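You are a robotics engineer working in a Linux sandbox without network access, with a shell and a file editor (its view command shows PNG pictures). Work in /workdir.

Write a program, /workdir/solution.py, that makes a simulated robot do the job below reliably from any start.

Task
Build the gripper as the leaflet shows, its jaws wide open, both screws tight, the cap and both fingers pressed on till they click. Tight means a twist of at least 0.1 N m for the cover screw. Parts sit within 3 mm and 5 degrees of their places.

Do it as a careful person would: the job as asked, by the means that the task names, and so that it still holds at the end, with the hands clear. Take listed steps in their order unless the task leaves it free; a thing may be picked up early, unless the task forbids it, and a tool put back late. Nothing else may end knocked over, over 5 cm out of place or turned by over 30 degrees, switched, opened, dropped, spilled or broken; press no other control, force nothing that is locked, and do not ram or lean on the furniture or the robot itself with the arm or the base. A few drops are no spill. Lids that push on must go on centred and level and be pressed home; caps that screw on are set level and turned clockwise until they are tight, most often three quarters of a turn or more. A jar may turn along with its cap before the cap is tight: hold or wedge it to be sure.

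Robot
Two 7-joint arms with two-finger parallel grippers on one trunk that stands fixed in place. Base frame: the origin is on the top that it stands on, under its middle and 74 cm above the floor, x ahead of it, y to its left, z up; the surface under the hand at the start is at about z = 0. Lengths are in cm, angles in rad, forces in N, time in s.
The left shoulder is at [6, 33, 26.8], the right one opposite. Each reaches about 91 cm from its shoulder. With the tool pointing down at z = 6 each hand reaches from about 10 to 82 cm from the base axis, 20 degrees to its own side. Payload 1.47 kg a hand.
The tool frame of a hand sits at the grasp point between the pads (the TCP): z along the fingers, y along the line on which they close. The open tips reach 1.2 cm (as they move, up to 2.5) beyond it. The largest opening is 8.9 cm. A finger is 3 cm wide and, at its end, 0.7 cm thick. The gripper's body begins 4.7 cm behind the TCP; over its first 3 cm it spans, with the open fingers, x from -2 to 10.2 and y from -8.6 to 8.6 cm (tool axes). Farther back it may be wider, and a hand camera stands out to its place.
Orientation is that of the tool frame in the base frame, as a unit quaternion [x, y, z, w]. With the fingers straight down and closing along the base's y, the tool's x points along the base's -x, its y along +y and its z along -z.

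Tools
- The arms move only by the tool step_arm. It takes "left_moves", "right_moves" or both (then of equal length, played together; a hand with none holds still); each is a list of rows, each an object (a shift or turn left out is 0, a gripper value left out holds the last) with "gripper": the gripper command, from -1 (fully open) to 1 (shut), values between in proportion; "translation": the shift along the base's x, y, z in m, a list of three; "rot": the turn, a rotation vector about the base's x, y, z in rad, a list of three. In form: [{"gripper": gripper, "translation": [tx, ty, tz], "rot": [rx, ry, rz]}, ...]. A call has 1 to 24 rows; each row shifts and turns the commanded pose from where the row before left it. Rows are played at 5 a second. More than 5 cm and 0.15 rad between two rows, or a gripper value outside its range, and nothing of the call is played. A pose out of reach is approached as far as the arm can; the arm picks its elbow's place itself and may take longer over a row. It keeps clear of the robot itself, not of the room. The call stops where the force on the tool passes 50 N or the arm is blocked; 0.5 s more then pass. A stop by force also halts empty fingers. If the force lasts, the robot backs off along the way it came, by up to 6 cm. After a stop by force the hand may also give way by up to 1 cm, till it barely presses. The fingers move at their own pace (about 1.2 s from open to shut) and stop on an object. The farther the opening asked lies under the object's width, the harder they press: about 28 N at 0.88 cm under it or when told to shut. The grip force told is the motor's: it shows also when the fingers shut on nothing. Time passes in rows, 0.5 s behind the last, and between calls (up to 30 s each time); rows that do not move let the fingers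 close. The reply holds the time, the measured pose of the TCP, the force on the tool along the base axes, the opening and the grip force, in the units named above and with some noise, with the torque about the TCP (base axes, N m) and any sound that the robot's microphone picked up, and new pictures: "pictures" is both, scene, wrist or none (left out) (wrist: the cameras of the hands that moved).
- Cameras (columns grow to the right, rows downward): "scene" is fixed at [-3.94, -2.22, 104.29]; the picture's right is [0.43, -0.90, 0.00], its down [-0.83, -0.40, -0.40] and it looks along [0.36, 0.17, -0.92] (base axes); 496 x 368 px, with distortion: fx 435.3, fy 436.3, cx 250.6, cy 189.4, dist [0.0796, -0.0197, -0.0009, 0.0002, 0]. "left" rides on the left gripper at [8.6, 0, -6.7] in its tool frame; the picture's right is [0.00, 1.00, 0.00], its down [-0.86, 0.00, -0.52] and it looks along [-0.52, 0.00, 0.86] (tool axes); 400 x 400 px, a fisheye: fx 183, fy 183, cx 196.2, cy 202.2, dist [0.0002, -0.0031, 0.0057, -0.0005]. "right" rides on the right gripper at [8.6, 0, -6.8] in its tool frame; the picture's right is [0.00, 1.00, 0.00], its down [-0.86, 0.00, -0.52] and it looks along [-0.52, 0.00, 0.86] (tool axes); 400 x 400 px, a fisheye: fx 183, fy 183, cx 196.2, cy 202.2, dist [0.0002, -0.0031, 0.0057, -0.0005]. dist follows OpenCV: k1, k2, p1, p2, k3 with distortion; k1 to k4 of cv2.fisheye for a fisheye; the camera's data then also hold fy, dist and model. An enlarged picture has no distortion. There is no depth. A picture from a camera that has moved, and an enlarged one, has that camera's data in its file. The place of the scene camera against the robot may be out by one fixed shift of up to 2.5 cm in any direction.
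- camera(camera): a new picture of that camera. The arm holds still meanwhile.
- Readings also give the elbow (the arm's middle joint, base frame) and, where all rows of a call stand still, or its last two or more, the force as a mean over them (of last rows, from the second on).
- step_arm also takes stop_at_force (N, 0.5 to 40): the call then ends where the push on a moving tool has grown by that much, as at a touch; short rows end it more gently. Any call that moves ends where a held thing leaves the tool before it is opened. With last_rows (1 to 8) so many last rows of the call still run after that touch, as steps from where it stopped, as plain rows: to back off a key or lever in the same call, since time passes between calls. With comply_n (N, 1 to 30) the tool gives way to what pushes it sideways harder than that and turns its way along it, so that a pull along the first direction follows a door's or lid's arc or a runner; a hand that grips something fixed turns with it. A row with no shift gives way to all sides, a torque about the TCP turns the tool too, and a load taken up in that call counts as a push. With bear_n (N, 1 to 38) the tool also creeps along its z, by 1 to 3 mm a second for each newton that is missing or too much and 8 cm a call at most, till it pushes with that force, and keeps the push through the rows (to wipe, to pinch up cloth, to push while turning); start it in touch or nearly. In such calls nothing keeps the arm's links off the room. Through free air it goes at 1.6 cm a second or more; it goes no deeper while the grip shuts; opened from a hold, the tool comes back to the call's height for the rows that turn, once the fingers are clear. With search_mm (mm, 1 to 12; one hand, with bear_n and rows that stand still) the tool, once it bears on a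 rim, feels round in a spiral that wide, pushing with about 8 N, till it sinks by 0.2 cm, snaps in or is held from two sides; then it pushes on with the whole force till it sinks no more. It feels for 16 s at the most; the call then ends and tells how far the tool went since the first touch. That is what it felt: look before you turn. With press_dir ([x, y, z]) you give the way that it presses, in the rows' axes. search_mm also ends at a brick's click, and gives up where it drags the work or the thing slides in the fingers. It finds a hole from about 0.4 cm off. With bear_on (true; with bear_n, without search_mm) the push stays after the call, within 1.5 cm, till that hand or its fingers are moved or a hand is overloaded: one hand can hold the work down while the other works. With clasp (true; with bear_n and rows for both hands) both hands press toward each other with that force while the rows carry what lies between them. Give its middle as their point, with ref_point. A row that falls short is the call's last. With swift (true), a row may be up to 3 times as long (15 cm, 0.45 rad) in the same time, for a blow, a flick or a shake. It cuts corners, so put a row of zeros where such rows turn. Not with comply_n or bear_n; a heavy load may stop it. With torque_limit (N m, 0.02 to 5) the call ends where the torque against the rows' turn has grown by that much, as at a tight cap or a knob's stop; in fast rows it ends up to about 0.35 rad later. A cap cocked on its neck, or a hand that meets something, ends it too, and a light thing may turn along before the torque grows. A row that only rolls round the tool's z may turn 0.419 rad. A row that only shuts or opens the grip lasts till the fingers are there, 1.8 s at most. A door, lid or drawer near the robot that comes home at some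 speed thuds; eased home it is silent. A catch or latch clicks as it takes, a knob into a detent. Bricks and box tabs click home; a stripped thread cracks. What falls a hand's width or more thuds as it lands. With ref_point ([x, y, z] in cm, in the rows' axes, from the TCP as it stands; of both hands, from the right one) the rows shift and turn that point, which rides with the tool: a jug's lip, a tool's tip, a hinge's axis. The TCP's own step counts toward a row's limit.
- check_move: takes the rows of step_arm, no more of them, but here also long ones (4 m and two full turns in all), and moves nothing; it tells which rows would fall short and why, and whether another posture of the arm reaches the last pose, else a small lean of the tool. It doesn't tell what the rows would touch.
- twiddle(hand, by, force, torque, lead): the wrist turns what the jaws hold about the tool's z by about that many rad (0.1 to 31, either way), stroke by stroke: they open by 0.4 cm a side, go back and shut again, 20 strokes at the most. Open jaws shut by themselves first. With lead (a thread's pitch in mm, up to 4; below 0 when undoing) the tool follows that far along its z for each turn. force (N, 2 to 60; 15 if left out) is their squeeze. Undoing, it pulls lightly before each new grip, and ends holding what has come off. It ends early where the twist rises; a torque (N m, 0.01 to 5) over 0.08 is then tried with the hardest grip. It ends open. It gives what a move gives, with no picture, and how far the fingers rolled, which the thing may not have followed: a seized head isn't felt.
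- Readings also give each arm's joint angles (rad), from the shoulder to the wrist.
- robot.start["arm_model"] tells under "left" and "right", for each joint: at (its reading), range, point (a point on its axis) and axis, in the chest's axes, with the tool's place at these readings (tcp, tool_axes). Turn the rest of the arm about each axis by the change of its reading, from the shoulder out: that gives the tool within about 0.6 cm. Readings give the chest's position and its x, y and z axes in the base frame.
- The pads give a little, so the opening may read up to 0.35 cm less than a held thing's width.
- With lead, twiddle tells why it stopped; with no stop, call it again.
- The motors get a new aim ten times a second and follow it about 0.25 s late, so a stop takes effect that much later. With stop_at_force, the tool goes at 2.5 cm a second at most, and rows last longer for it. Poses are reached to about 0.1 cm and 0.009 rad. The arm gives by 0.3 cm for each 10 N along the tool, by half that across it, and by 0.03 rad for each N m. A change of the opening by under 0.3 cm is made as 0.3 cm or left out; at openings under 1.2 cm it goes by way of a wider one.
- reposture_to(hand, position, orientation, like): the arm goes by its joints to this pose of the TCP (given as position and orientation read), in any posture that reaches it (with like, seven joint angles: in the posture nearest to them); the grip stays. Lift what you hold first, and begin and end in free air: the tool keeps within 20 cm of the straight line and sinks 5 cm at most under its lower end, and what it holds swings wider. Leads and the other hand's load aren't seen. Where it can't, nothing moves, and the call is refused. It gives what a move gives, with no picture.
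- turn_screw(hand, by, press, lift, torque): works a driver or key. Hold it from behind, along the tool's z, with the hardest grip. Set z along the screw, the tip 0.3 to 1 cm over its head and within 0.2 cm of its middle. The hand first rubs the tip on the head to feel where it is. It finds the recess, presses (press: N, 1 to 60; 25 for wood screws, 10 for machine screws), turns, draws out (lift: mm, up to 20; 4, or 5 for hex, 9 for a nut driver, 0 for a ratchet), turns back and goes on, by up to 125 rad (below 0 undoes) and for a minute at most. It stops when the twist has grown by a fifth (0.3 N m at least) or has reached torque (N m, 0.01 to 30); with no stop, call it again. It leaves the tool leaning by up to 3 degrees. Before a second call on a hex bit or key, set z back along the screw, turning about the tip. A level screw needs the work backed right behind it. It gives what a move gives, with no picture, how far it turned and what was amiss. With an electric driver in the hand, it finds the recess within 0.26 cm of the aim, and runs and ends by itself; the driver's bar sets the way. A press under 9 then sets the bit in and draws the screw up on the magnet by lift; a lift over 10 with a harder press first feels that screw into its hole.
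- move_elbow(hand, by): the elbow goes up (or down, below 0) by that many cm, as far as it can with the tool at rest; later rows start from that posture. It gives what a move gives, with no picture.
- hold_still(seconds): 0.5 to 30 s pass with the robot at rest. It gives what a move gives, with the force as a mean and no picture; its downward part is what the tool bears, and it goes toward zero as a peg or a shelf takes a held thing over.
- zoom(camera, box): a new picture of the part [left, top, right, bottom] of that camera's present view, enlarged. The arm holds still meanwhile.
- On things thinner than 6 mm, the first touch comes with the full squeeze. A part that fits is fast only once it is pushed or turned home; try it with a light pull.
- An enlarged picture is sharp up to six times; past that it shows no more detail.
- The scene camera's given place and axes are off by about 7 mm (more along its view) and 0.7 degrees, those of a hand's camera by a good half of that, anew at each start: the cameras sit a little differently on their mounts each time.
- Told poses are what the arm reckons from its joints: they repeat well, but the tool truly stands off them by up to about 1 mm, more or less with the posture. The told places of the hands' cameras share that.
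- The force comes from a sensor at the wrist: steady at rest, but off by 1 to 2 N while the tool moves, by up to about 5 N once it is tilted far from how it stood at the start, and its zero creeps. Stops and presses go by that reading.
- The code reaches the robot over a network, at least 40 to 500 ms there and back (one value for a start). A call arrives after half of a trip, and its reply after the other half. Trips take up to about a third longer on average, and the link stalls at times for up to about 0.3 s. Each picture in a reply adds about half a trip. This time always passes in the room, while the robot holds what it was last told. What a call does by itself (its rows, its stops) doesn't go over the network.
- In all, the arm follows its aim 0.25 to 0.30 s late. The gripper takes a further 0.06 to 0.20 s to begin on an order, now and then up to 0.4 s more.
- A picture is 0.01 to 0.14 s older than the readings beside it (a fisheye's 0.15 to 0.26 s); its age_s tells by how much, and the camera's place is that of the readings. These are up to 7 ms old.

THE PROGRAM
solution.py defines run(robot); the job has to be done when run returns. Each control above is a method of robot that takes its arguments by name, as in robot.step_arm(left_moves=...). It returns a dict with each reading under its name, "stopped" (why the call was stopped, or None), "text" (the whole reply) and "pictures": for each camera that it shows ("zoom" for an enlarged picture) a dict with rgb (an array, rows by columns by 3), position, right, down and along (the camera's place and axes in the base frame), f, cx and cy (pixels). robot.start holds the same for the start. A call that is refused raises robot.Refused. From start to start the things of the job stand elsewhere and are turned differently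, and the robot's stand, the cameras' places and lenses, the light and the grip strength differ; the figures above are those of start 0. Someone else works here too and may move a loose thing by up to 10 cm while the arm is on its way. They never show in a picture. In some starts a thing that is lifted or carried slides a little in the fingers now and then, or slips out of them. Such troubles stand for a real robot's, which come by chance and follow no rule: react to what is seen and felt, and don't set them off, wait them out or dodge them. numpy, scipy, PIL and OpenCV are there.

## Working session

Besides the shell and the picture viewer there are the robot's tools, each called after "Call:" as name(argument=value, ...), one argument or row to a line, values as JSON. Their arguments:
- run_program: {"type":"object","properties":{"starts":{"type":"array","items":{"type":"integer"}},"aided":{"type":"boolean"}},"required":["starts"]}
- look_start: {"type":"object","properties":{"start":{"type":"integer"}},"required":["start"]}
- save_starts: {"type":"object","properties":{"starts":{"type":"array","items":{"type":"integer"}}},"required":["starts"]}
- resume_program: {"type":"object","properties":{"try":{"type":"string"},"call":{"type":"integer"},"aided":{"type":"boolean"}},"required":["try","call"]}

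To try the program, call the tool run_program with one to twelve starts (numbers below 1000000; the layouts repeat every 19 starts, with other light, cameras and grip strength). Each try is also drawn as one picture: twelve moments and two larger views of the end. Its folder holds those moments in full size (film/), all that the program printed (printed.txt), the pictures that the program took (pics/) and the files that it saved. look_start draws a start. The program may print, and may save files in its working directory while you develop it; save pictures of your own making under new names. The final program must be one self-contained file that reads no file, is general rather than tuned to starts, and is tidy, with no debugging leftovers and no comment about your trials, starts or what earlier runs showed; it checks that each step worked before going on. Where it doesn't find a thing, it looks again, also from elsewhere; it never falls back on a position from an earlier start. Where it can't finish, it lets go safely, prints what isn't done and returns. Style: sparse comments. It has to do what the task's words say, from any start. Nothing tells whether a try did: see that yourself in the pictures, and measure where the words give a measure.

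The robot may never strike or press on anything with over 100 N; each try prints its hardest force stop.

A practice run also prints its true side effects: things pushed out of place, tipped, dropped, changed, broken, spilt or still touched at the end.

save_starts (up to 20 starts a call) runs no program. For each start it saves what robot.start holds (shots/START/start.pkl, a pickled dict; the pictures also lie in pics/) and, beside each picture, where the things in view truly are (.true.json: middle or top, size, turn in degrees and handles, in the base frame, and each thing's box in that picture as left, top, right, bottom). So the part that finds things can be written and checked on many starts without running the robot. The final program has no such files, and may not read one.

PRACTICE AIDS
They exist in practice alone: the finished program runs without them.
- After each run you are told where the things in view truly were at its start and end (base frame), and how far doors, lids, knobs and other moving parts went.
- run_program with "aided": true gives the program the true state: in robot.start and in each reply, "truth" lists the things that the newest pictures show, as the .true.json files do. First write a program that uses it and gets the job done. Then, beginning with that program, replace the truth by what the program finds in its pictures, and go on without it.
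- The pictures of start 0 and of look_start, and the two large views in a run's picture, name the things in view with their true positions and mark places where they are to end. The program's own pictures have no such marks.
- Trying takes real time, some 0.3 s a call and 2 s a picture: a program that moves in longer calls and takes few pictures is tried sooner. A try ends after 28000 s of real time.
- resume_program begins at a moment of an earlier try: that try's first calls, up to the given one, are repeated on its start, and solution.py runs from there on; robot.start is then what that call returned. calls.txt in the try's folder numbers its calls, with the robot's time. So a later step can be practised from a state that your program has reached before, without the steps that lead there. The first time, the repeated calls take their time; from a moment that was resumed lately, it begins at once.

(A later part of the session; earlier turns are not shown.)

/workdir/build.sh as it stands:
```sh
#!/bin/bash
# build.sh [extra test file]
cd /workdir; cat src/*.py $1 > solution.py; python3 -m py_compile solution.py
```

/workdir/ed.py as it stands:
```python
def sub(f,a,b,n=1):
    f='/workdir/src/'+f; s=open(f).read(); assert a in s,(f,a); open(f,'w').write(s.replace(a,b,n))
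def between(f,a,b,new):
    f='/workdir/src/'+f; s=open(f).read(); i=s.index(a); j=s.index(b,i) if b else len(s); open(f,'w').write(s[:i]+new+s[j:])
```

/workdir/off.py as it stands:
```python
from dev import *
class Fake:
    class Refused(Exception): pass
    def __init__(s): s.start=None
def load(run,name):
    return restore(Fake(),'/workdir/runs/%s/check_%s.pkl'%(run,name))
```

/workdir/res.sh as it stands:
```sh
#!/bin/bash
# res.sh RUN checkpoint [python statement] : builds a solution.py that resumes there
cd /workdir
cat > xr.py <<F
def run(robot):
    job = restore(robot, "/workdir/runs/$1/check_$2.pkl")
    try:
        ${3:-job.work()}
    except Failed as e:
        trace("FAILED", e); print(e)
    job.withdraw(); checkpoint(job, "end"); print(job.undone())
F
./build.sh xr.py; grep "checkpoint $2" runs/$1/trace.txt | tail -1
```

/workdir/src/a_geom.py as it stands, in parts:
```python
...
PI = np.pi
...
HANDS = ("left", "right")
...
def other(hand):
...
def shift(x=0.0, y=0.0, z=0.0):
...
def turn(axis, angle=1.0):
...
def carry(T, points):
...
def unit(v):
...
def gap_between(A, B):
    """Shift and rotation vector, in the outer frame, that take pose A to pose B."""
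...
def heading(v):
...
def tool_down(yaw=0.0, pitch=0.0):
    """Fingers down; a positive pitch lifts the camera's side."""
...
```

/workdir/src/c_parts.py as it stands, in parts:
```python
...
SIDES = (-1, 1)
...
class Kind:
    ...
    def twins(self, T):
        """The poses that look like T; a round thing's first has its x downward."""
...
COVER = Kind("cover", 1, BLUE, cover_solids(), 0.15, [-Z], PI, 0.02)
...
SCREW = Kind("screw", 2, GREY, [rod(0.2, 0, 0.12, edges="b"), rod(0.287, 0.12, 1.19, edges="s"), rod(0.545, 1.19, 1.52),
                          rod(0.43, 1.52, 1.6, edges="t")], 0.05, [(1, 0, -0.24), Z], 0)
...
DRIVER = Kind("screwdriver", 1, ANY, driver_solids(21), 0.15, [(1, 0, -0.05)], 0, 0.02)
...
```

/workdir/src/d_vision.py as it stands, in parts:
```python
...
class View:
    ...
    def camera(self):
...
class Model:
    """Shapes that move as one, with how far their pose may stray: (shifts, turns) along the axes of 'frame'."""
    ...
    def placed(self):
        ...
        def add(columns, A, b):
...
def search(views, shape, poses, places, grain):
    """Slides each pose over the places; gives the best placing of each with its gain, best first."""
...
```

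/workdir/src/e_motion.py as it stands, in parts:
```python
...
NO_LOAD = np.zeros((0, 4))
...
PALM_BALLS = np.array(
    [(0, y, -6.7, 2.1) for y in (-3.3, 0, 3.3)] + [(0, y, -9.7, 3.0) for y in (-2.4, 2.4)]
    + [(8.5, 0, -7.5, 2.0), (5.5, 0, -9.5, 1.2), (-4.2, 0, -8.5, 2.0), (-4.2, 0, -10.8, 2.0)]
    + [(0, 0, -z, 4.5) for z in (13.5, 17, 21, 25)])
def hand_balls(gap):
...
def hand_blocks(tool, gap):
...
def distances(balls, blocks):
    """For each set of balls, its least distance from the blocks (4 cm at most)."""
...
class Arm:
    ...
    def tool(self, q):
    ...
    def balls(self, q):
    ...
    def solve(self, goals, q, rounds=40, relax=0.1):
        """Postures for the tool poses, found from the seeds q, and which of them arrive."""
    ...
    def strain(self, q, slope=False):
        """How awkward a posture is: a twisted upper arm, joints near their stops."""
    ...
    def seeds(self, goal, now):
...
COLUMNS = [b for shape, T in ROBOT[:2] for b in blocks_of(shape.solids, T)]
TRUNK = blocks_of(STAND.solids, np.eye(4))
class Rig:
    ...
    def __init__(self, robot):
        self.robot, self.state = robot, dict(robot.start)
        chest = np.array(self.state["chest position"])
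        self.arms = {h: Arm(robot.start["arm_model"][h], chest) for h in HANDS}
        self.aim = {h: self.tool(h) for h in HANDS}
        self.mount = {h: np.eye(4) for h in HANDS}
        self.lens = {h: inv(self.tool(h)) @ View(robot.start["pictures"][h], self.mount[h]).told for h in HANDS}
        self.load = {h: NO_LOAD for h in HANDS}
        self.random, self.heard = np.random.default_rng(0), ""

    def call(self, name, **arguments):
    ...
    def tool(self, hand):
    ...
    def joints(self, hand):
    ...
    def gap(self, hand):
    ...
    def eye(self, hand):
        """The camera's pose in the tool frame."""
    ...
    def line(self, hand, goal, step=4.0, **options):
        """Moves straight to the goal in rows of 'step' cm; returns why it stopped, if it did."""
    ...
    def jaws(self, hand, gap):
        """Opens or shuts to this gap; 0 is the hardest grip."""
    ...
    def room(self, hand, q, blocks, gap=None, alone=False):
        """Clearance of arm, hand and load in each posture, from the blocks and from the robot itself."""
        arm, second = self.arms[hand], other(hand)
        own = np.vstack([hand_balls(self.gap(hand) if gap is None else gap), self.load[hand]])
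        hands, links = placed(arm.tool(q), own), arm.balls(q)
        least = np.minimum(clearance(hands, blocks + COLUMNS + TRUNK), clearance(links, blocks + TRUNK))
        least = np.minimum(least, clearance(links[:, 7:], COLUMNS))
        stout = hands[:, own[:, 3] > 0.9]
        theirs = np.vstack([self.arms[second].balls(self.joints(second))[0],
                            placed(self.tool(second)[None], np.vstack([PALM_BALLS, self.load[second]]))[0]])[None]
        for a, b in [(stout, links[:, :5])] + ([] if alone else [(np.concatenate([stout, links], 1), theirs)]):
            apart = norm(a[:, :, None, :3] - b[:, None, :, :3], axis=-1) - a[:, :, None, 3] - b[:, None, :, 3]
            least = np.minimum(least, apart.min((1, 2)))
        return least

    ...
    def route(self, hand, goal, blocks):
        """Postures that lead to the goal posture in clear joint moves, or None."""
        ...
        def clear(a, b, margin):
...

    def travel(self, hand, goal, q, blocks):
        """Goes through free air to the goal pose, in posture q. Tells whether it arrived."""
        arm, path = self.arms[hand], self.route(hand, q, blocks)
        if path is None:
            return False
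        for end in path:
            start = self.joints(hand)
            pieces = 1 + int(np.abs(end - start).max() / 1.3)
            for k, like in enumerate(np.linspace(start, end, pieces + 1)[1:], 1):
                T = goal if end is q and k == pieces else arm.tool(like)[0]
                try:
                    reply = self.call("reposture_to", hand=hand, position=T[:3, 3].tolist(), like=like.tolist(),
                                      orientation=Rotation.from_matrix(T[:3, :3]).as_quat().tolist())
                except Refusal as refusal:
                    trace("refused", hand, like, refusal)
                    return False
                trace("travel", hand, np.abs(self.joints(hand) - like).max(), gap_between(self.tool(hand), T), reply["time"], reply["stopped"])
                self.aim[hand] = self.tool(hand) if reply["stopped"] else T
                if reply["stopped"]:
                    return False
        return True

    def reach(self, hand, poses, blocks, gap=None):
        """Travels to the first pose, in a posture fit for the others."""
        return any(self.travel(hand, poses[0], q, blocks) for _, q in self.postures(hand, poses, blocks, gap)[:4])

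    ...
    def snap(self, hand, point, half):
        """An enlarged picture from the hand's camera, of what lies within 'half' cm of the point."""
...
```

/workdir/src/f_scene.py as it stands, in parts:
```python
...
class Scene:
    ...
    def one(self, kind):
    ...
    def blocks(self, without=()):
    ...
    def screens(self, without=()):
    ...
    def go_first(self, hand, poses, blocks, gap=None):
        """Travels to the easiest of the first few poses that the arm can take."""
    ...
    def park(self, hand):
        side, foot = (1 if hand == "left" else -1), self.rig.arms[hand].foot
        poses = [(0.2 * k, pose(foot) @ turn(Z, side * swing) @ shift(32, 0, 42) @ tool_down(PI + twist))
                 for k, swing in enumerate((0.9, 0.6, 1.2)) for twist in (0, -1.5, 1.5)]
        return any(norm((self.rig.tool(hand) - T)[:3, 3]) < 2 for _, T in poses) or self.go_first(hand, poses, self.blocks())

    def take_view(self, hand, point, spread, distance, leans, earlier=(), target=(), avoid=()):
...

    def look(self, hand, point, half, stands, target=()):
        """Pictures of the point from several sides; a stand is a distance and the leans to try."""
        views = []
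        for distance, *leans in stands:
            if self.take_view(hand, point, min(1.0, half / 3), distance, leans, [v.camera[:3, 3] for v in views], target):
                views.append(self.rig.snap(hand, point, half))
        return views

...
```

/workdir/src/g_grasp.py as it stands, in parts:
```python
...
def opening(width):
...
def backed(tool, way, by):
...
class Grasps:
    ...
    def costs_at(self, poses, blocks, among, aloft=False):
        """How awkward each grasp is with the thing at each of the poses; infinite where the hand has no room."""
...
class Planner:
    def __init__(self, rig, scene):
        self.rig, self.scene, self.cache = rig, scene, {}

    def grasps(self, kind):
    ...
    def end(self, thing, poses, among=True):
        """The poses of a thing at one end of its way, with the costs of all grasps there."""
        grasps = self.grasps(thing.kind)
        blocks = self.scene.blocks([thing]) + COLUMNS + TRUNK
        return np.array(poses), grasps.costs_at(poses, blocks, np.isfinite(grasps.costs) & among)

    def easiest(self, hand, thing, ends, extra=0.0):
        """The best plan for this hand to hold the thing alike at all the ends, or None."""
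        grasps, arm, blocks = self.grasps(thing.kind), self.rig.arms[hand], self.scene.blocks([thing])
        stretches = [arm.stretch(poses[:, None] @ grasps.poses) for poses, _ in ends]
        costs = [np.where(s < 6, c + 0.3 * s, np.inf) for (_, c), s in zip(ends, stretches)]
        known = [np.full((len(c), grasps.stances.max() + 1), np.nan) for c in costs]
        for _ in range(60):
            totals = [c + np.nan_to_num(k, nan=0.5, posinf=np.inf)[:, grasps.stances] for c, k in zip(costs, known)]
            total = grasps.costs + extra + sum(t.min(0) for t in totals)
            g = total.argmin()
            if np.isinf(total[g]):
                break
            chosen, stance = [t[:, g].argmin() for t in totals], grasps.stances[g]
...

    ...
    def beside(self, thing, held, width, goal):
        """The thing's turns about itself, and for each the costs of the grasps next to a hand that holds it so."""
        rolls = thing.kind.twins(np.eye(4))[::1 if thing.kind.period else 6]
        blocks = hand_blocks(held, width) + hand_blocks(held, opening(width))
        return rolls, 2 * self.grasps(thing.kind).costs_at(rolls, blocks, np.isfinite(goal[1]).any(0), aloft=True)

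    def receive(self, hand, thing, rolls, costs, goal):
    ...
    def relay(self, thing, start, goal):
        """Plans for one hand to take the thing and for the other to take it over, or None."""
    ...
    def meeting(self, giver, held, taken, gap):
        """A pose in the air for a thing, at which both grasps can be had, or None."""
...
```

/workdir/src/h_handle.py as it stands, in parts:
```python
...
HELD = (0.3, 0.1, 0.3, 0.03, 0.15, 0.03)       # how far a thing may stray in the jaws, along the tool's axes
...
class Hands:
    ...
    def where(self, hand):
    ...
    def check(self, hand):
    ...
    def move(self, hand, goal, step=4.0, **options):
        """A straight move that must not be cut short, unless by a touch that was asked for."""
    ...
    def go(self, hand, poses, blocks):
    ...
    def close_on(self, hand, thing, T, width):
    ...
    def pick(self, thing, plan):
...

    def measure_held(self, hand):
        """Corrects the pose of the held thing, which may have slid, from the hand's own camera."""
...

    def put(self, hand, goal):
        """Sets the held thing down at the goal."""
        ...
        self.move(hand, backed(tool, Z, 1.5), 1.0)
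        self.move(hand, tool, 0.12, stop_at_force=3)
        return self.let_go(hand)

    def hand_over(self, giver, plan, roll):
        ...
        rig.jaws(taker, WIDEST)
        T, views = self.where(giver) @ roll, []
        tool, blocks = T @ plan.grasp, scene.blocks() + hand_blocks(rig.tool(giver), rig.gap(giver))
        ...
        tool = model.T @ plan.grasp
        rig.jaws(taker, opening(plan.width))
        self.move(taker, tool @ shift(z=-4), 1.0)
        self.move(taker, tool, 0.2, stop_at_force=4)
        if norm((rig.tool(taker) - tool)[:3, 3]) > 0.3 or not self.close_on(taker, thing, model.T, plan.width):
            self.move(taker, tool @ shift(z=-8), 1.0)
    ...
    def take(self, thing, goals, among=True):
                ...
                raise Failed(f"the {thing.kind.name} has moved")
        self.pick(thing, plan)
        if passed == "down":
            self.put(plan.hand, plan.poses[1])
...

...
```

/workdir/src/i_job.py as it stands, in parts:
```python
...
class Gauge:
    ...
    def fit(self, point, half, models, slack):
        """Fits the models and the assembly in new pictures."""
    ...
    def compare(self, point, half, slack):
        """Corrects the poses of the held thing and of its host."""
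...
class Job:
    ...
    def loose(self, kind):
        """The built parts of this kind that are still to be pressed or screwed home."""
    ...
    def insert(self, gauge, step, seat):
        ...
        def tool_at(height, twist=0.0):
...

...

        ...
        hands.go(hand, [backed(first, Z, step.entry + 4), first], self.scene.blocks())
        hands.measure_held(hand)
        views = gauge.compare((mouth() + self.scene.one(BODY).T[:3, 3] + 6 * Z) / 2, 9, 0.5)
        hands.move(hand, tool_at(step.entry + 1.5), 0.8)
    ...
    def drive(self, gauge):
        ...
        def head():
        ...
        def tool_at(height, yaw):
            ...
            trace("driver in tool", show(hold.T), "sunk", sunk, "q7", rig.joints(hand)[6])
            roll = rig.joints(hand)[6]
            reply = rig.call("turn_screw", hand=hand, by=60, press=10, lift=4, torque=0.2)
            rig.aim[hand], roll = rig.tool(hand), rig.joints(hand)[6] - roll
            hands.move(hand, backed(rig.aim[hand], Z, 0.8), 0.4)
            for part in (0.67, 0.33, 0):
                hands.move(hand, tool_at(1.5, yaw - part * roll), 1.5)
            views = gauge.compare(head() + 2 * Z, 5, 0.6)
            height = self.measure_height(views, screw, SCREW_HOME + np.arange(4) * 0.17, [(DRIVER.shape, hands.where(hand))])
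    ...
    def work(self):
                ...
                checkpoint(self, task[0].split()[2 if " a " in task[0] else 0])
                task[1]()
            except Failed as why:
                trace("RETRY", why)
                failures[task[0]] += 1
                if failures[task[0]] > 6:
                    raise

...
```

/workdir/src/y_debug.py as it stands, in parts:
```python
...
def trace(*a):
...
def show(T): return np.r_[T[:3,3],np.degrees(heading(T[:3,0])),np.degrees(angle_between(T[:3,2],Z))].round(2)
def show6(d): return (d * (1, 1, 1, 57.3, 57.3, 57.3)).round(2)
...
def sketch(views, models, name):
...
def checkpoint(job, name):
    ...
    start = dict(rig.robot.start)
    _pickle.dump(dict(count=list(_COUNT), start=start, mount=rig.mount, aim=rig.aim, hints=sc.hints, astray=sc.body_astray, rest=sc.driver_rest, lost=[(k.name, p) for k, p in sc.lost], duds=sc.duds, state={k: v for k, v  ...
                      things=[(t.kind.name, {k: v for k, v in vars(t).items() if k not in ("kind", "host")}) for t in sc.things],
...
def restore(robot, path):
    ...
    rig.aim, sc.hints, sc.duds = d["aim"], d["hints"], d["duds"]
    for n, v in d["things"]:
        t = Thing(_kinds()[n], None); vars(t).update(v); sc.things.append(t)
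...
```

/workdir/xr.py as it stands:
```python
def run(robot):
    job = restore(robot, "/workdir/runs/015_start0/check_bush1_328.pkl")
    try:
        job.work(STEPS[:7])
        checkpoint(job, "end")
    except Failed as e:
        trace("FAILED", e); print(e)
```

View /workdir/v/a.png

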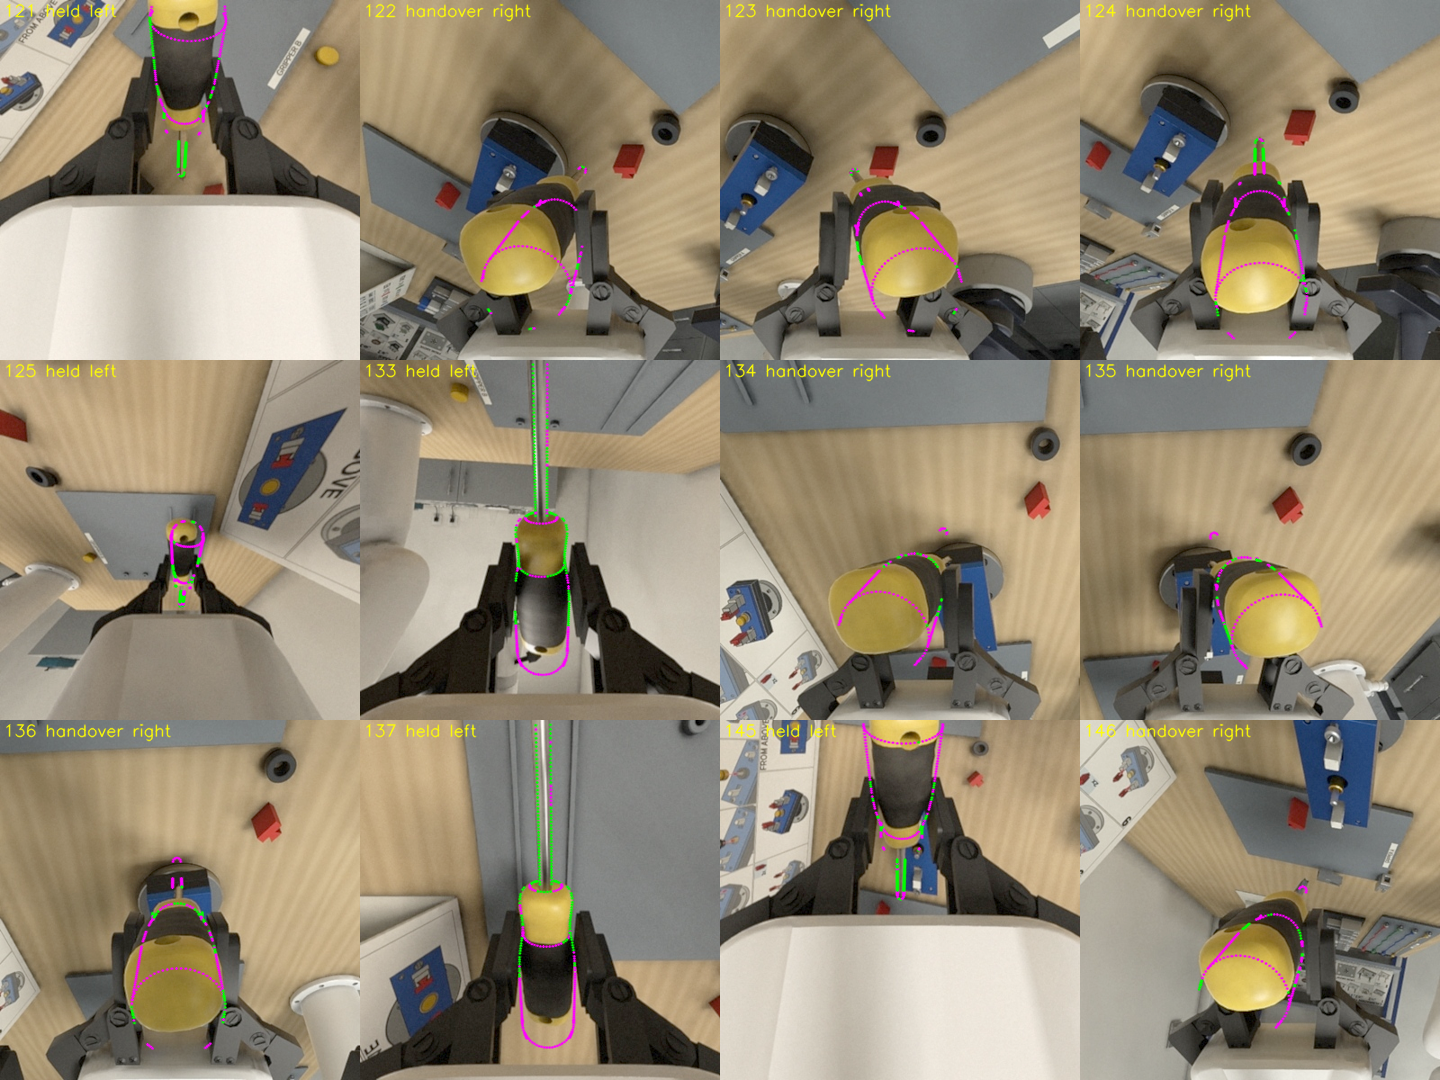

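```bash
cd /workdir && cat > t9.py <<'E'
from off import *
import re,sys
def states(run):
    out={};cur=None
    txt=open(f'runs/{run}/replies.txt').read().split('== c')[1:]
    last={}
    for t in txt:
        n=int(t.split()[0])
        for h in HANDS:
            m=re.search(h+r'_joint angles: (\[.*?\])',t)
            if m: last[h]=np.array(eval(m.group(1)))
            m=re.search(h+r'_finger_gap: ([-\d.]+)',t)
            if m: last[h+'g']=float(m.group(1))
        out[n]=dict(last,name=t.split()[1],head=t.split('\n')[0])
    return out
def comps(rig,hand,q,qo,gap):
    arm,oth=rig.arms[hand],rig.arms[other(hand)]
    own=hand_balls(gap); hands,links=placed(arm.tool(q),own),arm.balls(q)
    stout=hands[:,own[:,3]>0.9]
    th_l=oth.balls(qo); th_h=placed(oth.tool(qo),PALM_BALLS)
    def ap(a,b): return (norm(a[:,:,None,:3]-b[:,None,:,:3],axis=-1)-a[:,:,None,3]-b[:,None,:,3]).min((1,2))
    return np.array([distances(hands,COLUMNS) if 0 else far(hands,COLUMNS),far(hands,TRUNK),far(links,TRUNK),far(links[:,7:],COLUMNS),ap(stout,links[:,:5]),ap(stout,th_l),ap(links,th_l),ap(np.concatenate([stout,links],1),th_h)]).T
def far(balls,blocks):
    b=balls.copy(); b[...,3]+=26
    return distances(b,blocks)+26
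if __name__=='__main__':
  print('hand-col hand-trunk link-trunk link-col hand-self hand-olink link-olink any-ohand | dev sink')
  seen=set()
  for run in sys.argv[1:]:
    st=states(run); ck=sorted(glob.glob(f'runs/{run}/check_*.pkl'))[0]
    job=restore(Fake(),ck); rig=job.rig
    for l in open(f'runs/{run}/trace.txt'):
        m=re.match(r'c(\d+) .* refused (\w+) \[(.*?)\] (.*)',l)
        if not m or int(m.group(1)) not in st: continue
        s=st[int(m.group(1))]; hand=m.group(2); goal=np.array(m.group(3).split(),float)
        key=(hand,tuple(np.round(goal/0.4)))
        if key in seen: continue
        seen.add(key)
        q=np.linspace(s[hand],goal,25); c=comps(rig,hand,q,s[other(hand)],s[hand+'g'])
        p=rig.arms[hand].tool(q)[:,:3,3]; w=unit(p[-1]-p[0]); d=p-p[0]
        print(run[-7:],m.group(1),hand[0],'end',c[-1].round(0).astype(int),'min',c.min(0).round(0).astype(int),'dev %.0f sink %.1f'%(norm(d-np.outer(d@w,w),axis=1).max(),min(p[0,2],p[-1,2])-p[:,2].min()),goal.round(1),p[-1].round(0), m.group(4)[:0])
E
python3 t9.py 021_start4 021_start0 021_start1 019_start0 020_start0 015_start0 2>&1 | cut -c1-220 | head -70
```

```text
hand-col hand-trunk link-trunk link-col hand-self hand-olink link-olink any-ohand | dev sink
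_start4 93 r end [ 4 26  4  3 32  8  3 23] min [ 4 24  4  3 32  8  3 23] dev 0 sink 0.0 [ 1.3  0.7  0.1  1.4 -0.1  1.1 -0.3] [22. 29. 10.] 
_start4 93 r end [ 4 26  2  2 32  8  1 23] min [ 4 24  2  2 32  8  1 23] dev 0 sink 0.0 [ 1.4  0.7 -0.2  1.4  0.1  1.1 -0.4] [22. 30. 11.] 
_start4 93 r end [ 3 21  6  5 32  4  1 27] min [ 3 21  6  5 32  4  1 26] dev 0 sink 0.0 [ 1.4  0.5 -0.   1.7 -0.1  0.9  0.7] [20. 26. 13.] 
_start4 93 r end [ 3 22  5  5 32  4  2 27] min [ 3 22  5  5 32  4  2 26] dev 0 sink 0.0 [ 1.4  0.5 -0.1  1.7 -0.   0.9  0.7] [20. 26. 13.] 
_start4 93 r end [ 3 21  7  6 32  5  3 27] min [ 3 21  6  6 32  5  3 27] dev 0 sink 0.0 [ 1.3  0.5  0.   1.7 -0.   0.9  0.3] [21. 26. 14.] 
_start4 93 r end [ 5 22  7  7 32  7  4 28] min [ 5 22  6  7 32  7  4 27] dev 0 sink 0.0 [ 1.3  0.5  0.   1.7 -0.   0.8 -0.1] [22. 25. 13.] 
_start4 96 r end [ 3 17  7 15 32  4  5 32] min [ 2 17  7 15 32  4  5 29] dev 0 sink 0.0 [ 1.3  0.2  0.1  1.9 -0.1  0.9 -1.4] [20. 21. 23.] 
_start4 105 r end [ 5 20  5 10 31  7  4 30] min [ 5 16  5 10 30  7  4 30] dev 0 sink 0.0 [ 1.6  0.3 -0.4  1.9  0.2  0.7  1.8] [21. 25. 17.] 
_start4 166 r end [ 7 18  7 19 31  6  5 30] min [ 7 16  5 13 30  6  5 30] dev 0 sink 0.0 [ 1.8  0.1 -0.6  1.9  0.1  0.8  3. ] [21. 22. 28.] 
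_start0 254 r end [25 26 16 18 25 30 35 42] min [13 14  8 18 25 17 18 41] dev 1 sink 0.3 [ 0.7  0.2  0.1  2.3 -0.8 -0.2 -0.4] [42. 13. 20.] 
_start0 294 l end [22 30 21 16 21 54 42 64] min [22 30 19 16 21 48 40 62] dev 1 sink 0.0 [-0.  -0.   0.   2.4 -1.2 -0.6  0.3] [55. 14. 27.] 
_start0 434 l end [29 17 15 18 30 25 29 47] min [17  9 15 11 21 24 29 45] dev 3 sink 0.0 [ 0.9 -0.4  0.1  2.4 -0.8  0.8 -0.9] [41.  1. 33.] 
_start0 481 l end [30 25 15 28 19 29 21 43] min [30 21 13 28 15 21 21 42] dev 3 sink 0.0 [ 0.8  0.2  0.3  1.1  2.2 -0.6  2.5] [52. -7. 64.] 
_start0 481 l end [30 26 15 28 19 27 19 42] min [30 21 13 28 15 21 19 41] dev 1 sink 0.1 [ 0.7  0.2  0.3  1.2  2.3 -0.7  2.3] [53. -8. 52.] 
_start0 481 l end [30 29 16 26 21 29 20 44] min [30 21 13 26 15 21 17 40] dev 1 sink 0.1 [ 0.8  0.1  0.1  1.5  2.  -0.3  2. ] [ 55. -11.  52.] 
_start0 481 l end [30 27 16 28 19 28 20 42] min [30 21 13 28 15 21 20 41] dev 1 sink 0.0 [ 0.6  0.2  0.4  1.2  2.3 -0.7  2.3] [53. -8. 53.] 
_start0 482 l end [24 18 12 28 17 16 11 37] min [24 18 12 28 14 16 11 37] dev 0 sink 0.0 [ 0.9  0.3  0.3  1.1  2.6 -1.3  2.1] [ 37. -10.  44.] 
_start0 484 l end [25 15 10 14 26 20 22 45] min [25 15  7 14 23 19 14 40] dev 3 sink 0.0 [ 0.1 -0.4  0.9  2.5 -0.1  0.2  2.7] [36. -8. 28.] 
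_start0 450 r end [30 30 17 28 27 12  5  8] min [25 30 15 26 26 11  5  8] dev 20 sink 0.0 [0.7 0.7 0.1 1.  0.3 1.9 0.8] [40. 12. 26.] 
```

```bash
cd /workdir && cat > t10.py <<'E'
from t9 import *
rows=[]
for run in sys.argv[1:]:
    st=states(run); ck=sorted(glob.glob(f'runs/{run}/check_*.pkl'))[0]
    job=restore(Fake(),ck); rig=job.rig
    for n,s in st.items():
        if s['name'] in('reposture_to','step_arm') and n-1 in st and 'left' in st[n-1] and 'right' in st[n-1]:
            for hand in HANDS:
                if np.abs(s[hand]-st[n-1][hand]).max()>0.02:
                    c=comps(rig,hand,np.linspace(st[n-1][hand],s[hand],6),s[other(hand)],s[hand+'g'])
                    rows.append((run,n,hand,s['name'],c.min(0),c[-1]))
for name in ('reposture_to','step_arm'):
    r=[x for x in rows if x[3]==name]; C=np.array([x[5] for x in r]); print(name,len(r))
    for k,nm in enumerate('hand-col hand-trunk link-trunk link-col hand-self hand-olink link-olink any-ohand'.split()):
        print(nm,np.sort(C[:,k])[:14].round(1))
print(rig.arms['left'].limits.T)
arm=rig.arms['left']
for r in (10,12,14,16,18,20):
  for pitch in (0,):
    out=[]
    for yaw in (0,PI/2,PI,-PI/2):
        T=shift(6+r,30,5)@tool_down(yaw,pitch)
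        q,g=arm.solve(T,arm.seeds(T,arm.zero)); 
        if g.any(): i=np.flatnonzero(g)[arm.strain(q[g]).argmin()]; out.append((q[i].round(1).tolist(),rig.room('left',q[i][None],[],3,True).round(1).tolist()))
        else: out.append(None)
    print(r,out[1:3])
E
python3 t10.py 021_start4 021_start0 021_start1 019_start0 020_start0 015_start0 013_start0 2>&1 | cut -c1-220 | head -70
```

```text
reposture_to 1245
hand-col [2.  2.3 3.  3.  3.  3.8 4.6 4.6 4.7 4.7 4.9 5.5 5.6 5.6]
hand-trunk [1.9 2.  2.2 2.3 2.8 3.2 3.2 3.4 3.6 3.6 3.6 3.9 3.9 4.1]
link-trunk [0.9 1.  1.  1.  1.6 1.7 1.9 1.9 2.5 2.7 2.8 2.9 2.9 3. ]
link-col [0.9 1.6 1.6 2.3 2.5 2.6 2.8 3.  3.1 3.1 3.2 3.3 3.3 3.3]
hand-self [11.  12.  14.2 14.6 15.1 16.6 16.7 16.9 17.  17.1 17.2 17.3 17.4 17.4]
hand-olink [5.5 6.2 6.4 6.5 6.5 6.5 6.5 6.6 6.6 7.2 7.4 7.4 7.6 7.6]
link-olink [1.8 2.7 2.8 2.8 3.7 4.  4.2 4.4 4.4 4.5 4.6 4.7 4.7 4.7]
any-ohand [1.3 2.6 2.7 5.  5.6 6.4 6.5 6.6 6.6 6.6 6.7 6.8 7.  7.2]
step_arm 535
hand-col [ 3.   3.   3.   3.   3.   3.   3.   3.1  3.7  8.1  9.  11.5 11.7 12.6]
hand-trunk [2.  2.1 2.1 2.2 2.2 2.3 2.5 2.5 2.9 3.  4.9 5.  5.2 5.2]
link-trunk [1.9 2.  2.  2.  2.  2.  2.2 4.7 4.9 4.9 4.9 4.9 5.  5. ]
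link-col [3.5 3.6 3.6 3.7 3.7 3.7 3.8 4.  4.  4.  4.4 4.5 4.6 4.8]
hand-self [ 9.5 10.8 11.8 13.8 14.5 16.2 16.5 16.5 16.6 16.6 16.6 16.8 17.  17. ]
hand-olink [1.6 2.  2.7 3.1 3.4 3.5 5.1 5.3 5.6 5.8 5.9 6.  6.  6.1]
link-olink [-0.1  0.2  0.4  0.4  0.5  0.5  0.6  0.6  0.7  0.7  0.9  2.6  3.5  3.8]
any-ohand [2.7 3.  3.  3.  3.1 3.1 4.3 4.7 5.  5.4 5.5 5.6 5.6 5.7]
[[-3.004 -1.975 -3.004 -0.002 -3.004 -1.608 -3.004]
 [ 3.004  2.009  3.004  3.109  3.004  3.057  3.004]]
10 [([1.1, -0.5, -0.5, 3.0, 2.7, -0.6, 2.6], [-1.6]), ([1.1, -0.5, -0.5, 3.0, 2.7, -0.6, -2.1], [-2.3])]
12 [([1.1, -0.4, -0.6, 3.0, 2.7, -0.5, 2.5], [0.3]), ([1.1, -0.4, -0.6, 3.0, 2.7, -0.5, -2.3], [-0.4])]
14 [([1.2, -0.3, -0.7, 2.9, 2.7, -0.5, 2.4], [2.2]), ([1.2, -0.3, -0.8, 2.9, 2.7, -0.5, -2.3], [1.4])]
16 [([-0.9, -0.3, 0.9, 2.8, -2.7, -0.5, 1.2], [2.5]), ([1.3, -0.3, -0.9, 2.8, 2.7, -0.5, -2.3], [2.5])]
18 [([1.5, -0.3, -1.1, 2.8, 2.7, -0.5, 2.3], [2.5]), ([-1.2, -0.3, 1.1, 2.8, -2.7, -0.5, 2.7], [2.5])]
20 [([1.7, -0.3, -1.4, 2.7, 2.6, -0.6, 2.5], [2.5]), None]
```

View /workdir/runs/021_start0/film.png

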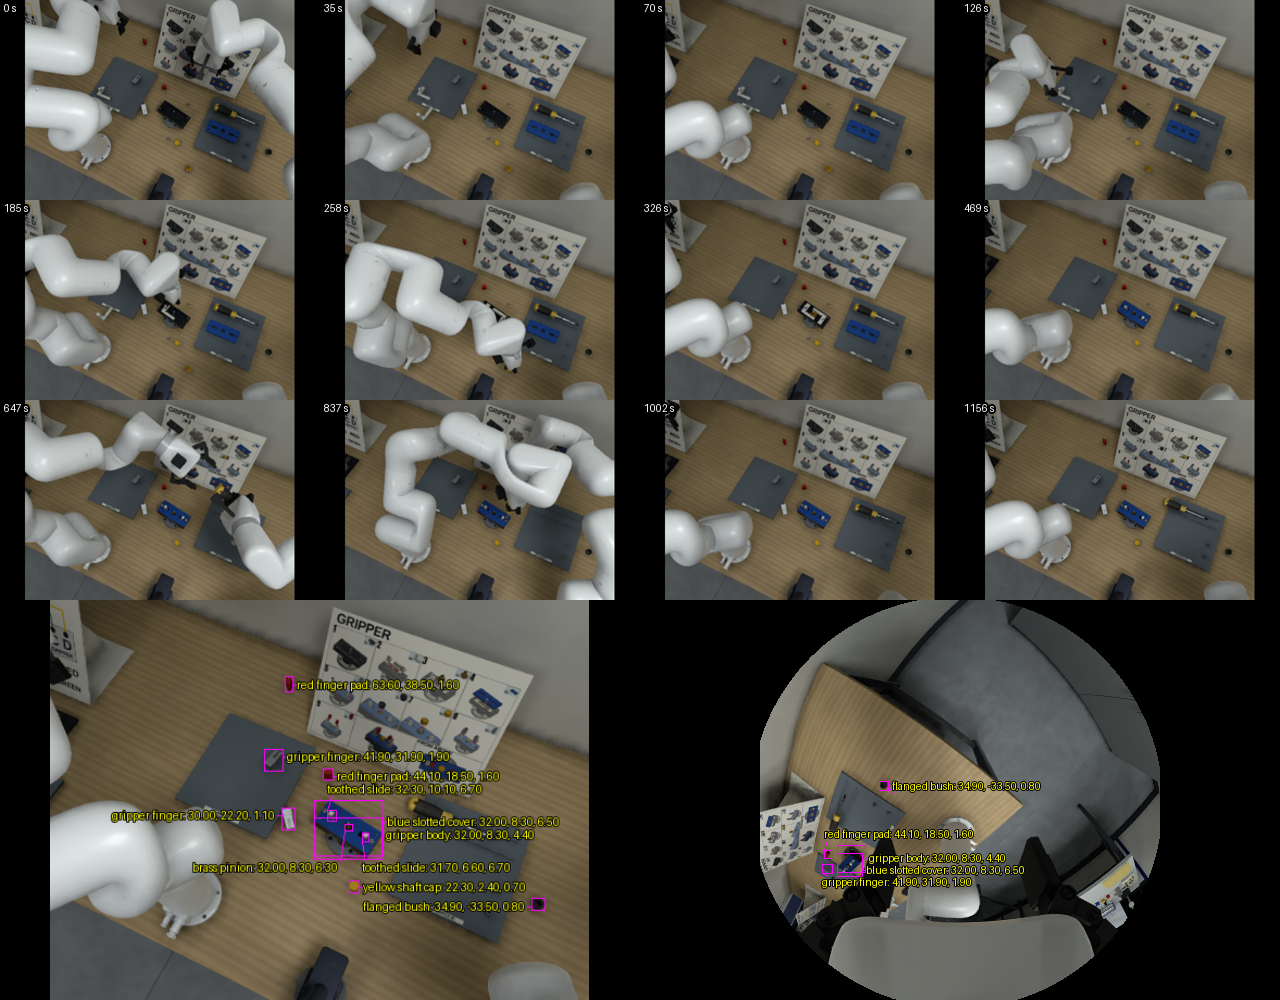

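```bash
cd /workdir && cat > e1.py <<'E'
from ed import *
# --- glide fallback, parked other arm
between('e_motion.py','''    def travel(self, hand, goal, q, blocks):''','''    def reach(self''','''    def swing(self, hand, goal, q):
        """One joint move; where the robot will not plan it, the tool is led along the same way. Tells whether it arrived."""
        try:
            stopped = self.call("reposture_to", hand=hand, position=goal[:3, 3].tolist(), like=q.tolist(),
                                orientation=Rotation.from_matrix(goal[:3, :3]).as_quat().tolist())["stopped"]
            self.aim[hand] = self.tool(hand) if stopped else goal
            return not stopped
        except Refusal as refusal:
            way = self.arms[hand].tool(np.linspace(self.joints(hand), q, 3 + int(np.abs(q - self.joints(hand)).max() / 0.3))[1:-1])
            stopped = any(self.line(hand, T, 3.0) for T in [*way, goal])
            trace("refused", hand, q, "glide", stopped, self.joints(hand) - q)
            return not stopped and np.abs(self.joints(hand) - q).max() < 0.7

    def travel(self, hand, goal, q, blocks):
        """Goes through free air to the goal pose, in posture q. Tells whether it arrived."""
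        arm, path = self.arms[hand], self.route(hand, q, blocks)
        if path is None:
            return False
        stops = [p for a, b in zip([self.joints(hand)] + path, path) for p in np.linspace(a, b, 2 + int(np.abs(b - a).max() / 1.3))[1:]]
        return all(self.swing(hand, arm.tool(p)[0], p) for p in stops[:-1]) and self.swing(hand, goal, q)

''')
sub('e_motion.py','''        theirs = np.vstack([self.arms[second].balls(self.joints(second))[0],
                            placed(self.tool(second)[None], np.vstack([PALM_BALLS, self.load[second]]))[0]])[None]
        for a, b in [(stout, links[:, :5])] + ([] if alone else [(np.concatenate([stout, links], 1), theirs)]):''',
'''        theirs = self.arms[second].balls(self.parked[second] if alone else self.joints(second))
        if not alone:
            theirs = np.concatenate([theirs, placed(self.tool(second)[None], np.vstack([PALM_BALLS, self.load[second]]))], 1)
        for a, b in ((stout, links[:, :5]), (np.concatenate([stout, links], 1), theirs)):''')
sub('e_motion.py','''from the blocks and from the robot itself."""''','''from the blocks and from the robot itself.

        With 'alone', the other arm is taken to be parked."""''')
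sub('e_motion.py','''        self.load = {h: NO_LOAD for h in HANDS}
''','''        self.load, self.parked = {h: NO_LOAD for h in HANDS}, {h: self.joints(h) for h in HANDS}
''')
sub('f_scene.py','''        return any(norm((self.rig.tool(hand) - T)[:3, 3]) < 2 for _, T in poses) or self.go_first(hand, poses, self.blocks())
''','''        if any(norm((self.rig.tool(hand) - T)[:3, 3]) < 2 for _, T in poses) or self.go_first(hand, poses, self.blocks()):
            self.rig.parked[hand] = self.rig.joints(hand)
''')
sub('y_debug.py','mount=rig.mount,','mount=rig.mount, parked=rig.parked,')
sub('y_debug.py','''    for n, v in d["things"]:''','''    rig.parked = d.get("parked", {h: np.array([s * 0.9, -0.45, 0, 1.6, 0, 1.1, 0]) for h, s in zip(HANDS, (1, -1))})
    for n, v in d["things"]:''')
# --- taboo
sub('g_grasp.py','''        self.rig, self.scene, self.cache = rig, scene, {}
''','''        self.rig, self.scene, self.cache, self.tried = rig, scene, {}, []
''')
sub('g_grasp.py','''        stretches = [''','''        extra = extra + sum(0.15 + 0.5 * (grasps.stances == grasps.stances[p.index]) for p in self.tried if p.hand == hand)
        stretches = [''')
sub('h_handle.py','''        self.pick(thing, plan)
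''','''        planner.tried.append(plan)
        self.pick(thing, plan)
''')
sub('i_job.py','''                task[1]()
''','''                task[1]()
                self.hands.planner.tried.clear()
''')
sub('i_job.py','failures[task[0]] > 6','failures[task[0]] > 9')
sub('g_grasp.py','''        return rolls, 2 * self.grasps(thing.kind).costs_at(rolls, blocks, np.isfinite(goal[1]).any(0), aloft=True)
''','''        grasps = self.grasps(thing.kind)
        alike = np.abs((rolls[:, None] @ grasps.poses)[..., :3, 1] @ held[:3, 1])   # across, the jaws meet the handle's flats
        return rolls, 2 * grasps.costs_at(rolls, blocks, np.isfinite(goal[1]).any(0), aloft=True) + 2 * alike * (thing.kind is DRIVER)
''')
# --- held measure, handover
between('h_handle.py','''    def measure_held(self''','''    def put(self''','''    def find_held(self, hand, views, leeway):
        """The model of the held thing, which may have slid, that fits the pictures best."""
        hold, tool, before, found = self.holds[hand], self.rig.tool(hand), self.where(hand), []
        shape = hold.thing.kind.held
        pitches = sorted(np.linspace(-0.2, 0.2, 3 + 4 * (shape.radius > 8)), key=abs)
        for x, z, pitch in itertools.product((0, -0.5, 0.5), (0, 0.5, -0.5, 1.0), pitches):
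            model = Model(shape, tool @ shift(x, 0, 2 + z) @ turn(Y, pitch) @ shift(z=-2) @ hold.T, leeway, tool)
            fit(views, [model], 0.35 + leeway[1] / 2, self.scene.screens(), 0.01)
            slid = norm(carry(model.T, shape.middle) - carry(before, shape.middle))
            found.append((model.gain - 0.08 * slid * model.length, model))
            if model.share > 0.66 + 0.08 * slid:
                break
        best = max(found, key=lambda f: f[0])[1]
        trace("held", len(views), show6(gap_between(hold.T, inv(tool) @ best.T)), best.share, best.length, len(found))
        sketch(views, [best], "held")
        return best

    def measure_held(self, hand):
        """Corrects the pose of the held part from the hand's own camera, which cannot tell the screwdriver's pitch."""
        hold = self.holds[hand]
        shape = hold.thing.kind.shape
        if hold.thing.kind is not DRIVER:
            model = self.find_held(hand, [self.rig.snap(hand, carry(self.where(hand), shape.middle), min(shape.radius + 1.2, 9))], HELD)
            hold.T = inv(self.rig.tool(hand)) @ model.T if model.share > 0.5 else hold.T

''')
sub('h_handle.py','''        self.move(hand, tool, 0.12, stop_at_force=3)
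''','''        self.move(hand, tool, 0.12, stop_at_force=5)
''')
between('h_handle.py','''        T, views = self.where(giver) @ roll, []''','''        rig.jaws(taker, opening(plan.width))''','''        shape, held, giving = thing.kind.held, self.where(giver), hand_blocks(rig.tool(giver), rig.gap(giver))
        middle, half = carry(held, shape.middle) - 3 * (thing.kind is DRIVER) * held[:3, 2], min(shape.radius + 2.5, 11)
        edgewise = [middle + side * axis for side in SIDES for axis in rig.tool(giver)[:3, (0, 2)].T]
        views = scene.look(taker, middle, half, [(16 + half, 1.0, 0.6, 1.4, 0.2)], avoid=giving, apart=edgewise)
        if views:
            model = self.find_held(giver, views, (0.5, 0.15, 0.5, 0.02, 0.15, 0.02))
            held = model.T if model.share > 0.5 else held
        tool = held @ taken
        self.go(taker, [tool @ shift(z=-8), tool], scene.blocks() + giving)
        if thing.kind is not DRIVER:
            self.move(taker, tool @ shift(z=-5), 1.0)
            views.append(rig.snap(taker, middle, half))
            model = Model(shape, held, (0.3, 0.3, 0.3, 0.05, 0.05, 0.05))
            for slack in (0.5, 0.15):
                fit(views, [model], slack, wobble=0.05)
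            trace("handover", show6(gap_between(held, model.T)), model.share, model.length)
            sketch(views, [model], "handover")
            held = model.T if model.share > 0.5 else held
        self.check(giver)
        tool = held @ taken
''')
sub('h_handle.py','''not self.close_on(taker, thing, model.T, plan.width)''','''not self.close_on(taker, thing, held @ roll, plan.width)''')
sub('f_scene.py','''    def look(self, hand, point, half, stands, target=()):''','''    def look(self, hand, point, half, stands, target=(), avoid=(), apart=()):''')
sub('f_scene.py','''[v.camera[:3, 3] for v in views], target):''','''[*apart, *(v.camera[:3, 3] for v in views)], target, avoid):''')
# --- drive
between('i_job.py','''            roll = rig.joints(hand)[6]
''','''            views = gauge.compare(head() + 2 * Z, 5, 0.6)''','''            reply = rig.call("turn_screw", hand=hand, by=60, press=10, lift=4, torque=0.2)
            rig.aim[hand], yaw = rig.tool(hand), heading(-rig.tool(hand)[:3, 0])
            hands.move(hand, backed(rig.aim[hand], Z, 0.8), 0.4)
            hands.move(hand, tool_at(1.5, yaw), 0.5)
''')
sub('i_job.py','''        hands.measure_held(hand)
        gauge.compare(head() + 3 * Z, 10, 0.5)''','''        gauge.compare(head() + 3 * Z, 10, 0.7)''')
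E
python3 e1.py && ./build.sh && grep -n "shape.radius > 8" src/*.py && python3 -c "
from dev import *
print(DRIVER.held.radius, COVER.shape.radius)"; ls runs/021_start1/*.pkl runs/021_start0/*.pkl
```

```text
src/h_handle.py:111:        pitches = sorted(np.linspace(-0.2, 0.2, 3 + 4 * (shape.radius > 8)), key=abs)
10.412012293500235 7.403377607551839
runs/021_start0/check_cover_191.pkl
runs/021_start0/check_pinion_153.pkl
runs/021_start0/check_screw_233.pkl
runs/021_start0/check_screw_273.pkl
runs/021_start0/check_slide_113.pkl
runs/021_start0/check_slide_75.pkl
runs/021_start0/check_tightening_317.pkl
runs/021_start0/check_tightening_357.pkl
runs/021_start0/check_tightening_397.pkl
runs/021_start0/check_tightening_512.pkl
runs/021_start0/check_tightening_563.pkl
runs/021_start0/fits.pkl
runs/021_start1/check_cover_207.pkl
runs/021_start1/check_pinion_168.pkl
runs/021_start1/check_screw_249.pkl
runs/021_start1/check_screw_293.pkl
runs/021_start1/check_slide_123.pkl
runs/021_start1/check_slide_80.pkl
runs/021_start1/check_tightening_348.pkl
runs/021_start1/check_tightening_399.pkl
runs/021_start1/check_tightening_454.pkl
runs/021_start1/check_tightening_510.pkl
runs/021_start1/check_tightening_566.pkl
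runs/021_start1/check_tightening_625.pkl
runs/021_start1/check_tightening_668.pkl
runs/021_start1/fits.pkl
```

```bash
cd /workdir && ./res.sh 021_start1 tightening_348
```

```text
c348 v113 t496 cpu49 checkpoint tightening_348
```

Call:
resume_program(
  try="021_start1",
  call=348,
)

```text
start 1: the program crashed; ended at 511 s after 10 calls; force stops 0; side effects: none; picture: runs/022_start1/film.png
truly, at the start (base frame, cm): gripper body middle [31.6, 7.5, 4.4], turned -85.0 degrees; toothed slide middle [27.5, 38.6, 2.6], turned -88.0 degrees; red finger pad middle [36.6, 23.5, 2.5], turned -124.0 degrees; toothed slide middle [47.2, -2.7, 1.7], turned -74.0 degrees; red finger pad middle [23.7, -2.7, 1.6], turned -38.0 degrees; brass pinion middle [43.2, 11.0, 1.3], turned -114.0 degrees; blue slotted cover middle [35.3, -18.5, 1.3], turned -90.0 degrees; flanged bush middle [23.6, -7.8, 0.8], turned 146.0 degrees; gripper finger middle [21.6, 42.3, 1.9], turned 150.0 degrees; gripper finger middle [31.5, 45.1, 1.9], turned 115.0 degrees; yellow shaft cap middle [21.4, -24.0, 0.7], turned 131.0 degrees; cover screw middle [37.4, -2.4, 0.4], turned 179.0 degrees; cover screw middle [22.2, 3.3, 0.4], turned 138.0 degrees; cross screwdriver middle [44.3, -21.5, 2.4], turned -90.0 degrees; cover board middle [36.8, -21.5, 0.9], turned -90.0 degrees; jaw board middle [34.7, 33.4, 0.5], turned -88.0 degrees
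truly, at the end (base frame, cm): gripper body middle [31.6, 7.4, 4.4], turned -84.0 degrees; toothed slide middle [31.4, 9.2, 6.7], turned -84.0 degrees; red finger pad middle [36.6, 23.5, 2.5], turned -124.0 degrees; toothed slide middle [31.8, 5.6, 6.7], turned 96.0 degrees; red finger pad middle [23.7, -2.7, 1.6], turned -38.0 degrees; brass pinion middle [31.6, 7.4, 6.3], turned -120.0 degrees; blue slotted cover middle [31.6, 7.4, 6.5], turned 96.0 degrees; flanged bush middle [23.6, -7.8, 0.8], turned 146.0 degrees; gripper finger middle [21.6, 42.3, 1.9], turned 150.0 degrees; gripper finger middle [31.5, 45.1, 1.9], turned 114.0 degrees; yellow shaft cap middle [21.4, -24.0, 0.7], turned 131.0 degrees; cover screw middle [32.2, 1.4, 6.9], turned -62.0 degrees; cover screw middle [31.0, 13.4, 6.9], turned 61.0 degrees; cross screwdriver middle [44.3, -21.5, 2.4], turned -90.0 degrees; cover board middle [36.8, -21.5, 0.9], turned -90.0 degrees; gripper leaflet middle [62.1, 4.2, 13.3], turned -90.0 degrees
Traceback (most recent call last):
  File "solution.py", line 2207, in run
    job.work()
    ~~~~~~~~^^
  File "solution.py", line 2114, in work
    task[1]()
    ~~~~~~~^^
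  File "solution.py", line 2031, in tighten
    hand, _ = hands.take(driver, DRIVER.twins(self.loose(SCREW)[0].T @ shift(z=2.2))[::3], behind)
              ~~~~~~~~~~^^^^^^^^^^^^^^^^^^^^^^^^^^^^^^^^^^^^^^^^^^^^^^^^^^^^^^^^^^^^^^^^^^^^^^^^^^
  File "solution.py", line 1746, in take
    plan, passed = planner.relay(thing, start, goal) or (planner.staging(thing, start, goal), "down")
                   ~~~~~~~~~~~~~^^^^^^^^^^^^^^^^^^^^
  File "solution.py", line 1519, in relay
    pairs = [(g, *self.beside(thing, grasps.poses[g], grasps.widths[g], goal)) for g in np.argsort(first)[:150] if np.isfinite(first[g])]
                  ~~~~~~~~~~~^^^^^^^^^^^^^^^^^^^^^^^^^^^^^^^^^^^^^^^^^^^^^^^^
  File "solution.py", line 1507, in beside
    alike = np.abs((rolls[:, None] @ grasps.poses)[..., :3, 1] @ held[:3, 1])   # across, the jaws meet the handle's flats
                    ~~~~~^^^^^^^^^
TypeError: list indices must be integers or slices, not tuple
```

```bash
cd /workdir && python3 - <<'E'
from ed import *
sub('g_grasp.py','rolls = thing.kind.twins(np.eye(4))[::1 if thing.kind.period else 6]','rolls = np.array(thing.kind.twins(np.eye(4))[::1 if thing.kind.period else 6])')
E
cat > t11.py <<'E'
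from off import *
import time
job=load('021_start1','tightening_348'); sc=job.scene; pl=job.hands.planner
d=sc.one(DRIVER); d.seen_by='right'
poses=pl.grasps(DRIVER).poses
behind = (poses[:, 2, 2] < -0.999) & (np.abs(poses[:, 0, 3]) < 0.1) & (poses[:, 2, 3] > 18)
goals=DRIVER.twins(job.loose(SCREW)[0].T @ shift(z=2.2))[::3]
t=time.time()
start=pl.end(d,DRIVER.twins(d.T)); goal=pl.end(d,goals,behind)
plan,(p2,roll)=pl.relay(d,start,goal)
print(time.time()-t,plan.hand,plan.cost,show(plan.grasp),p2.cost,show(roll@p2.grasp),plan.grasp[:3,1],(roll@p2.grasp)[:3,1])
T=pl.meeting(plan.hand,plan.grasp,roll@p2.grasp,4.3); print(time.time()-t,T)
E
python3 t11.py; ./res.sh 021_start1 tightening_348
```

```text
2.8499553203582764 left 2.00664857980632 [-1.79  0.   13.8  -0.   90.  ] 1.1629741544229055 [ -0.    -0.    18.79  90.   180.  ] [0. 1. 0.] [ 1. -0.  0.]
3.400195360183716 [[-0.067  0.87  -0.489 44.327]
 [-0.687 -0.395 -0.609 -3.071]
 [-0.723  0.295  0.624 19.937]
 [ 0.     0.     0.     1.   ]]
c348 v113 t496 cpu49 checkpoint tightening_348
```

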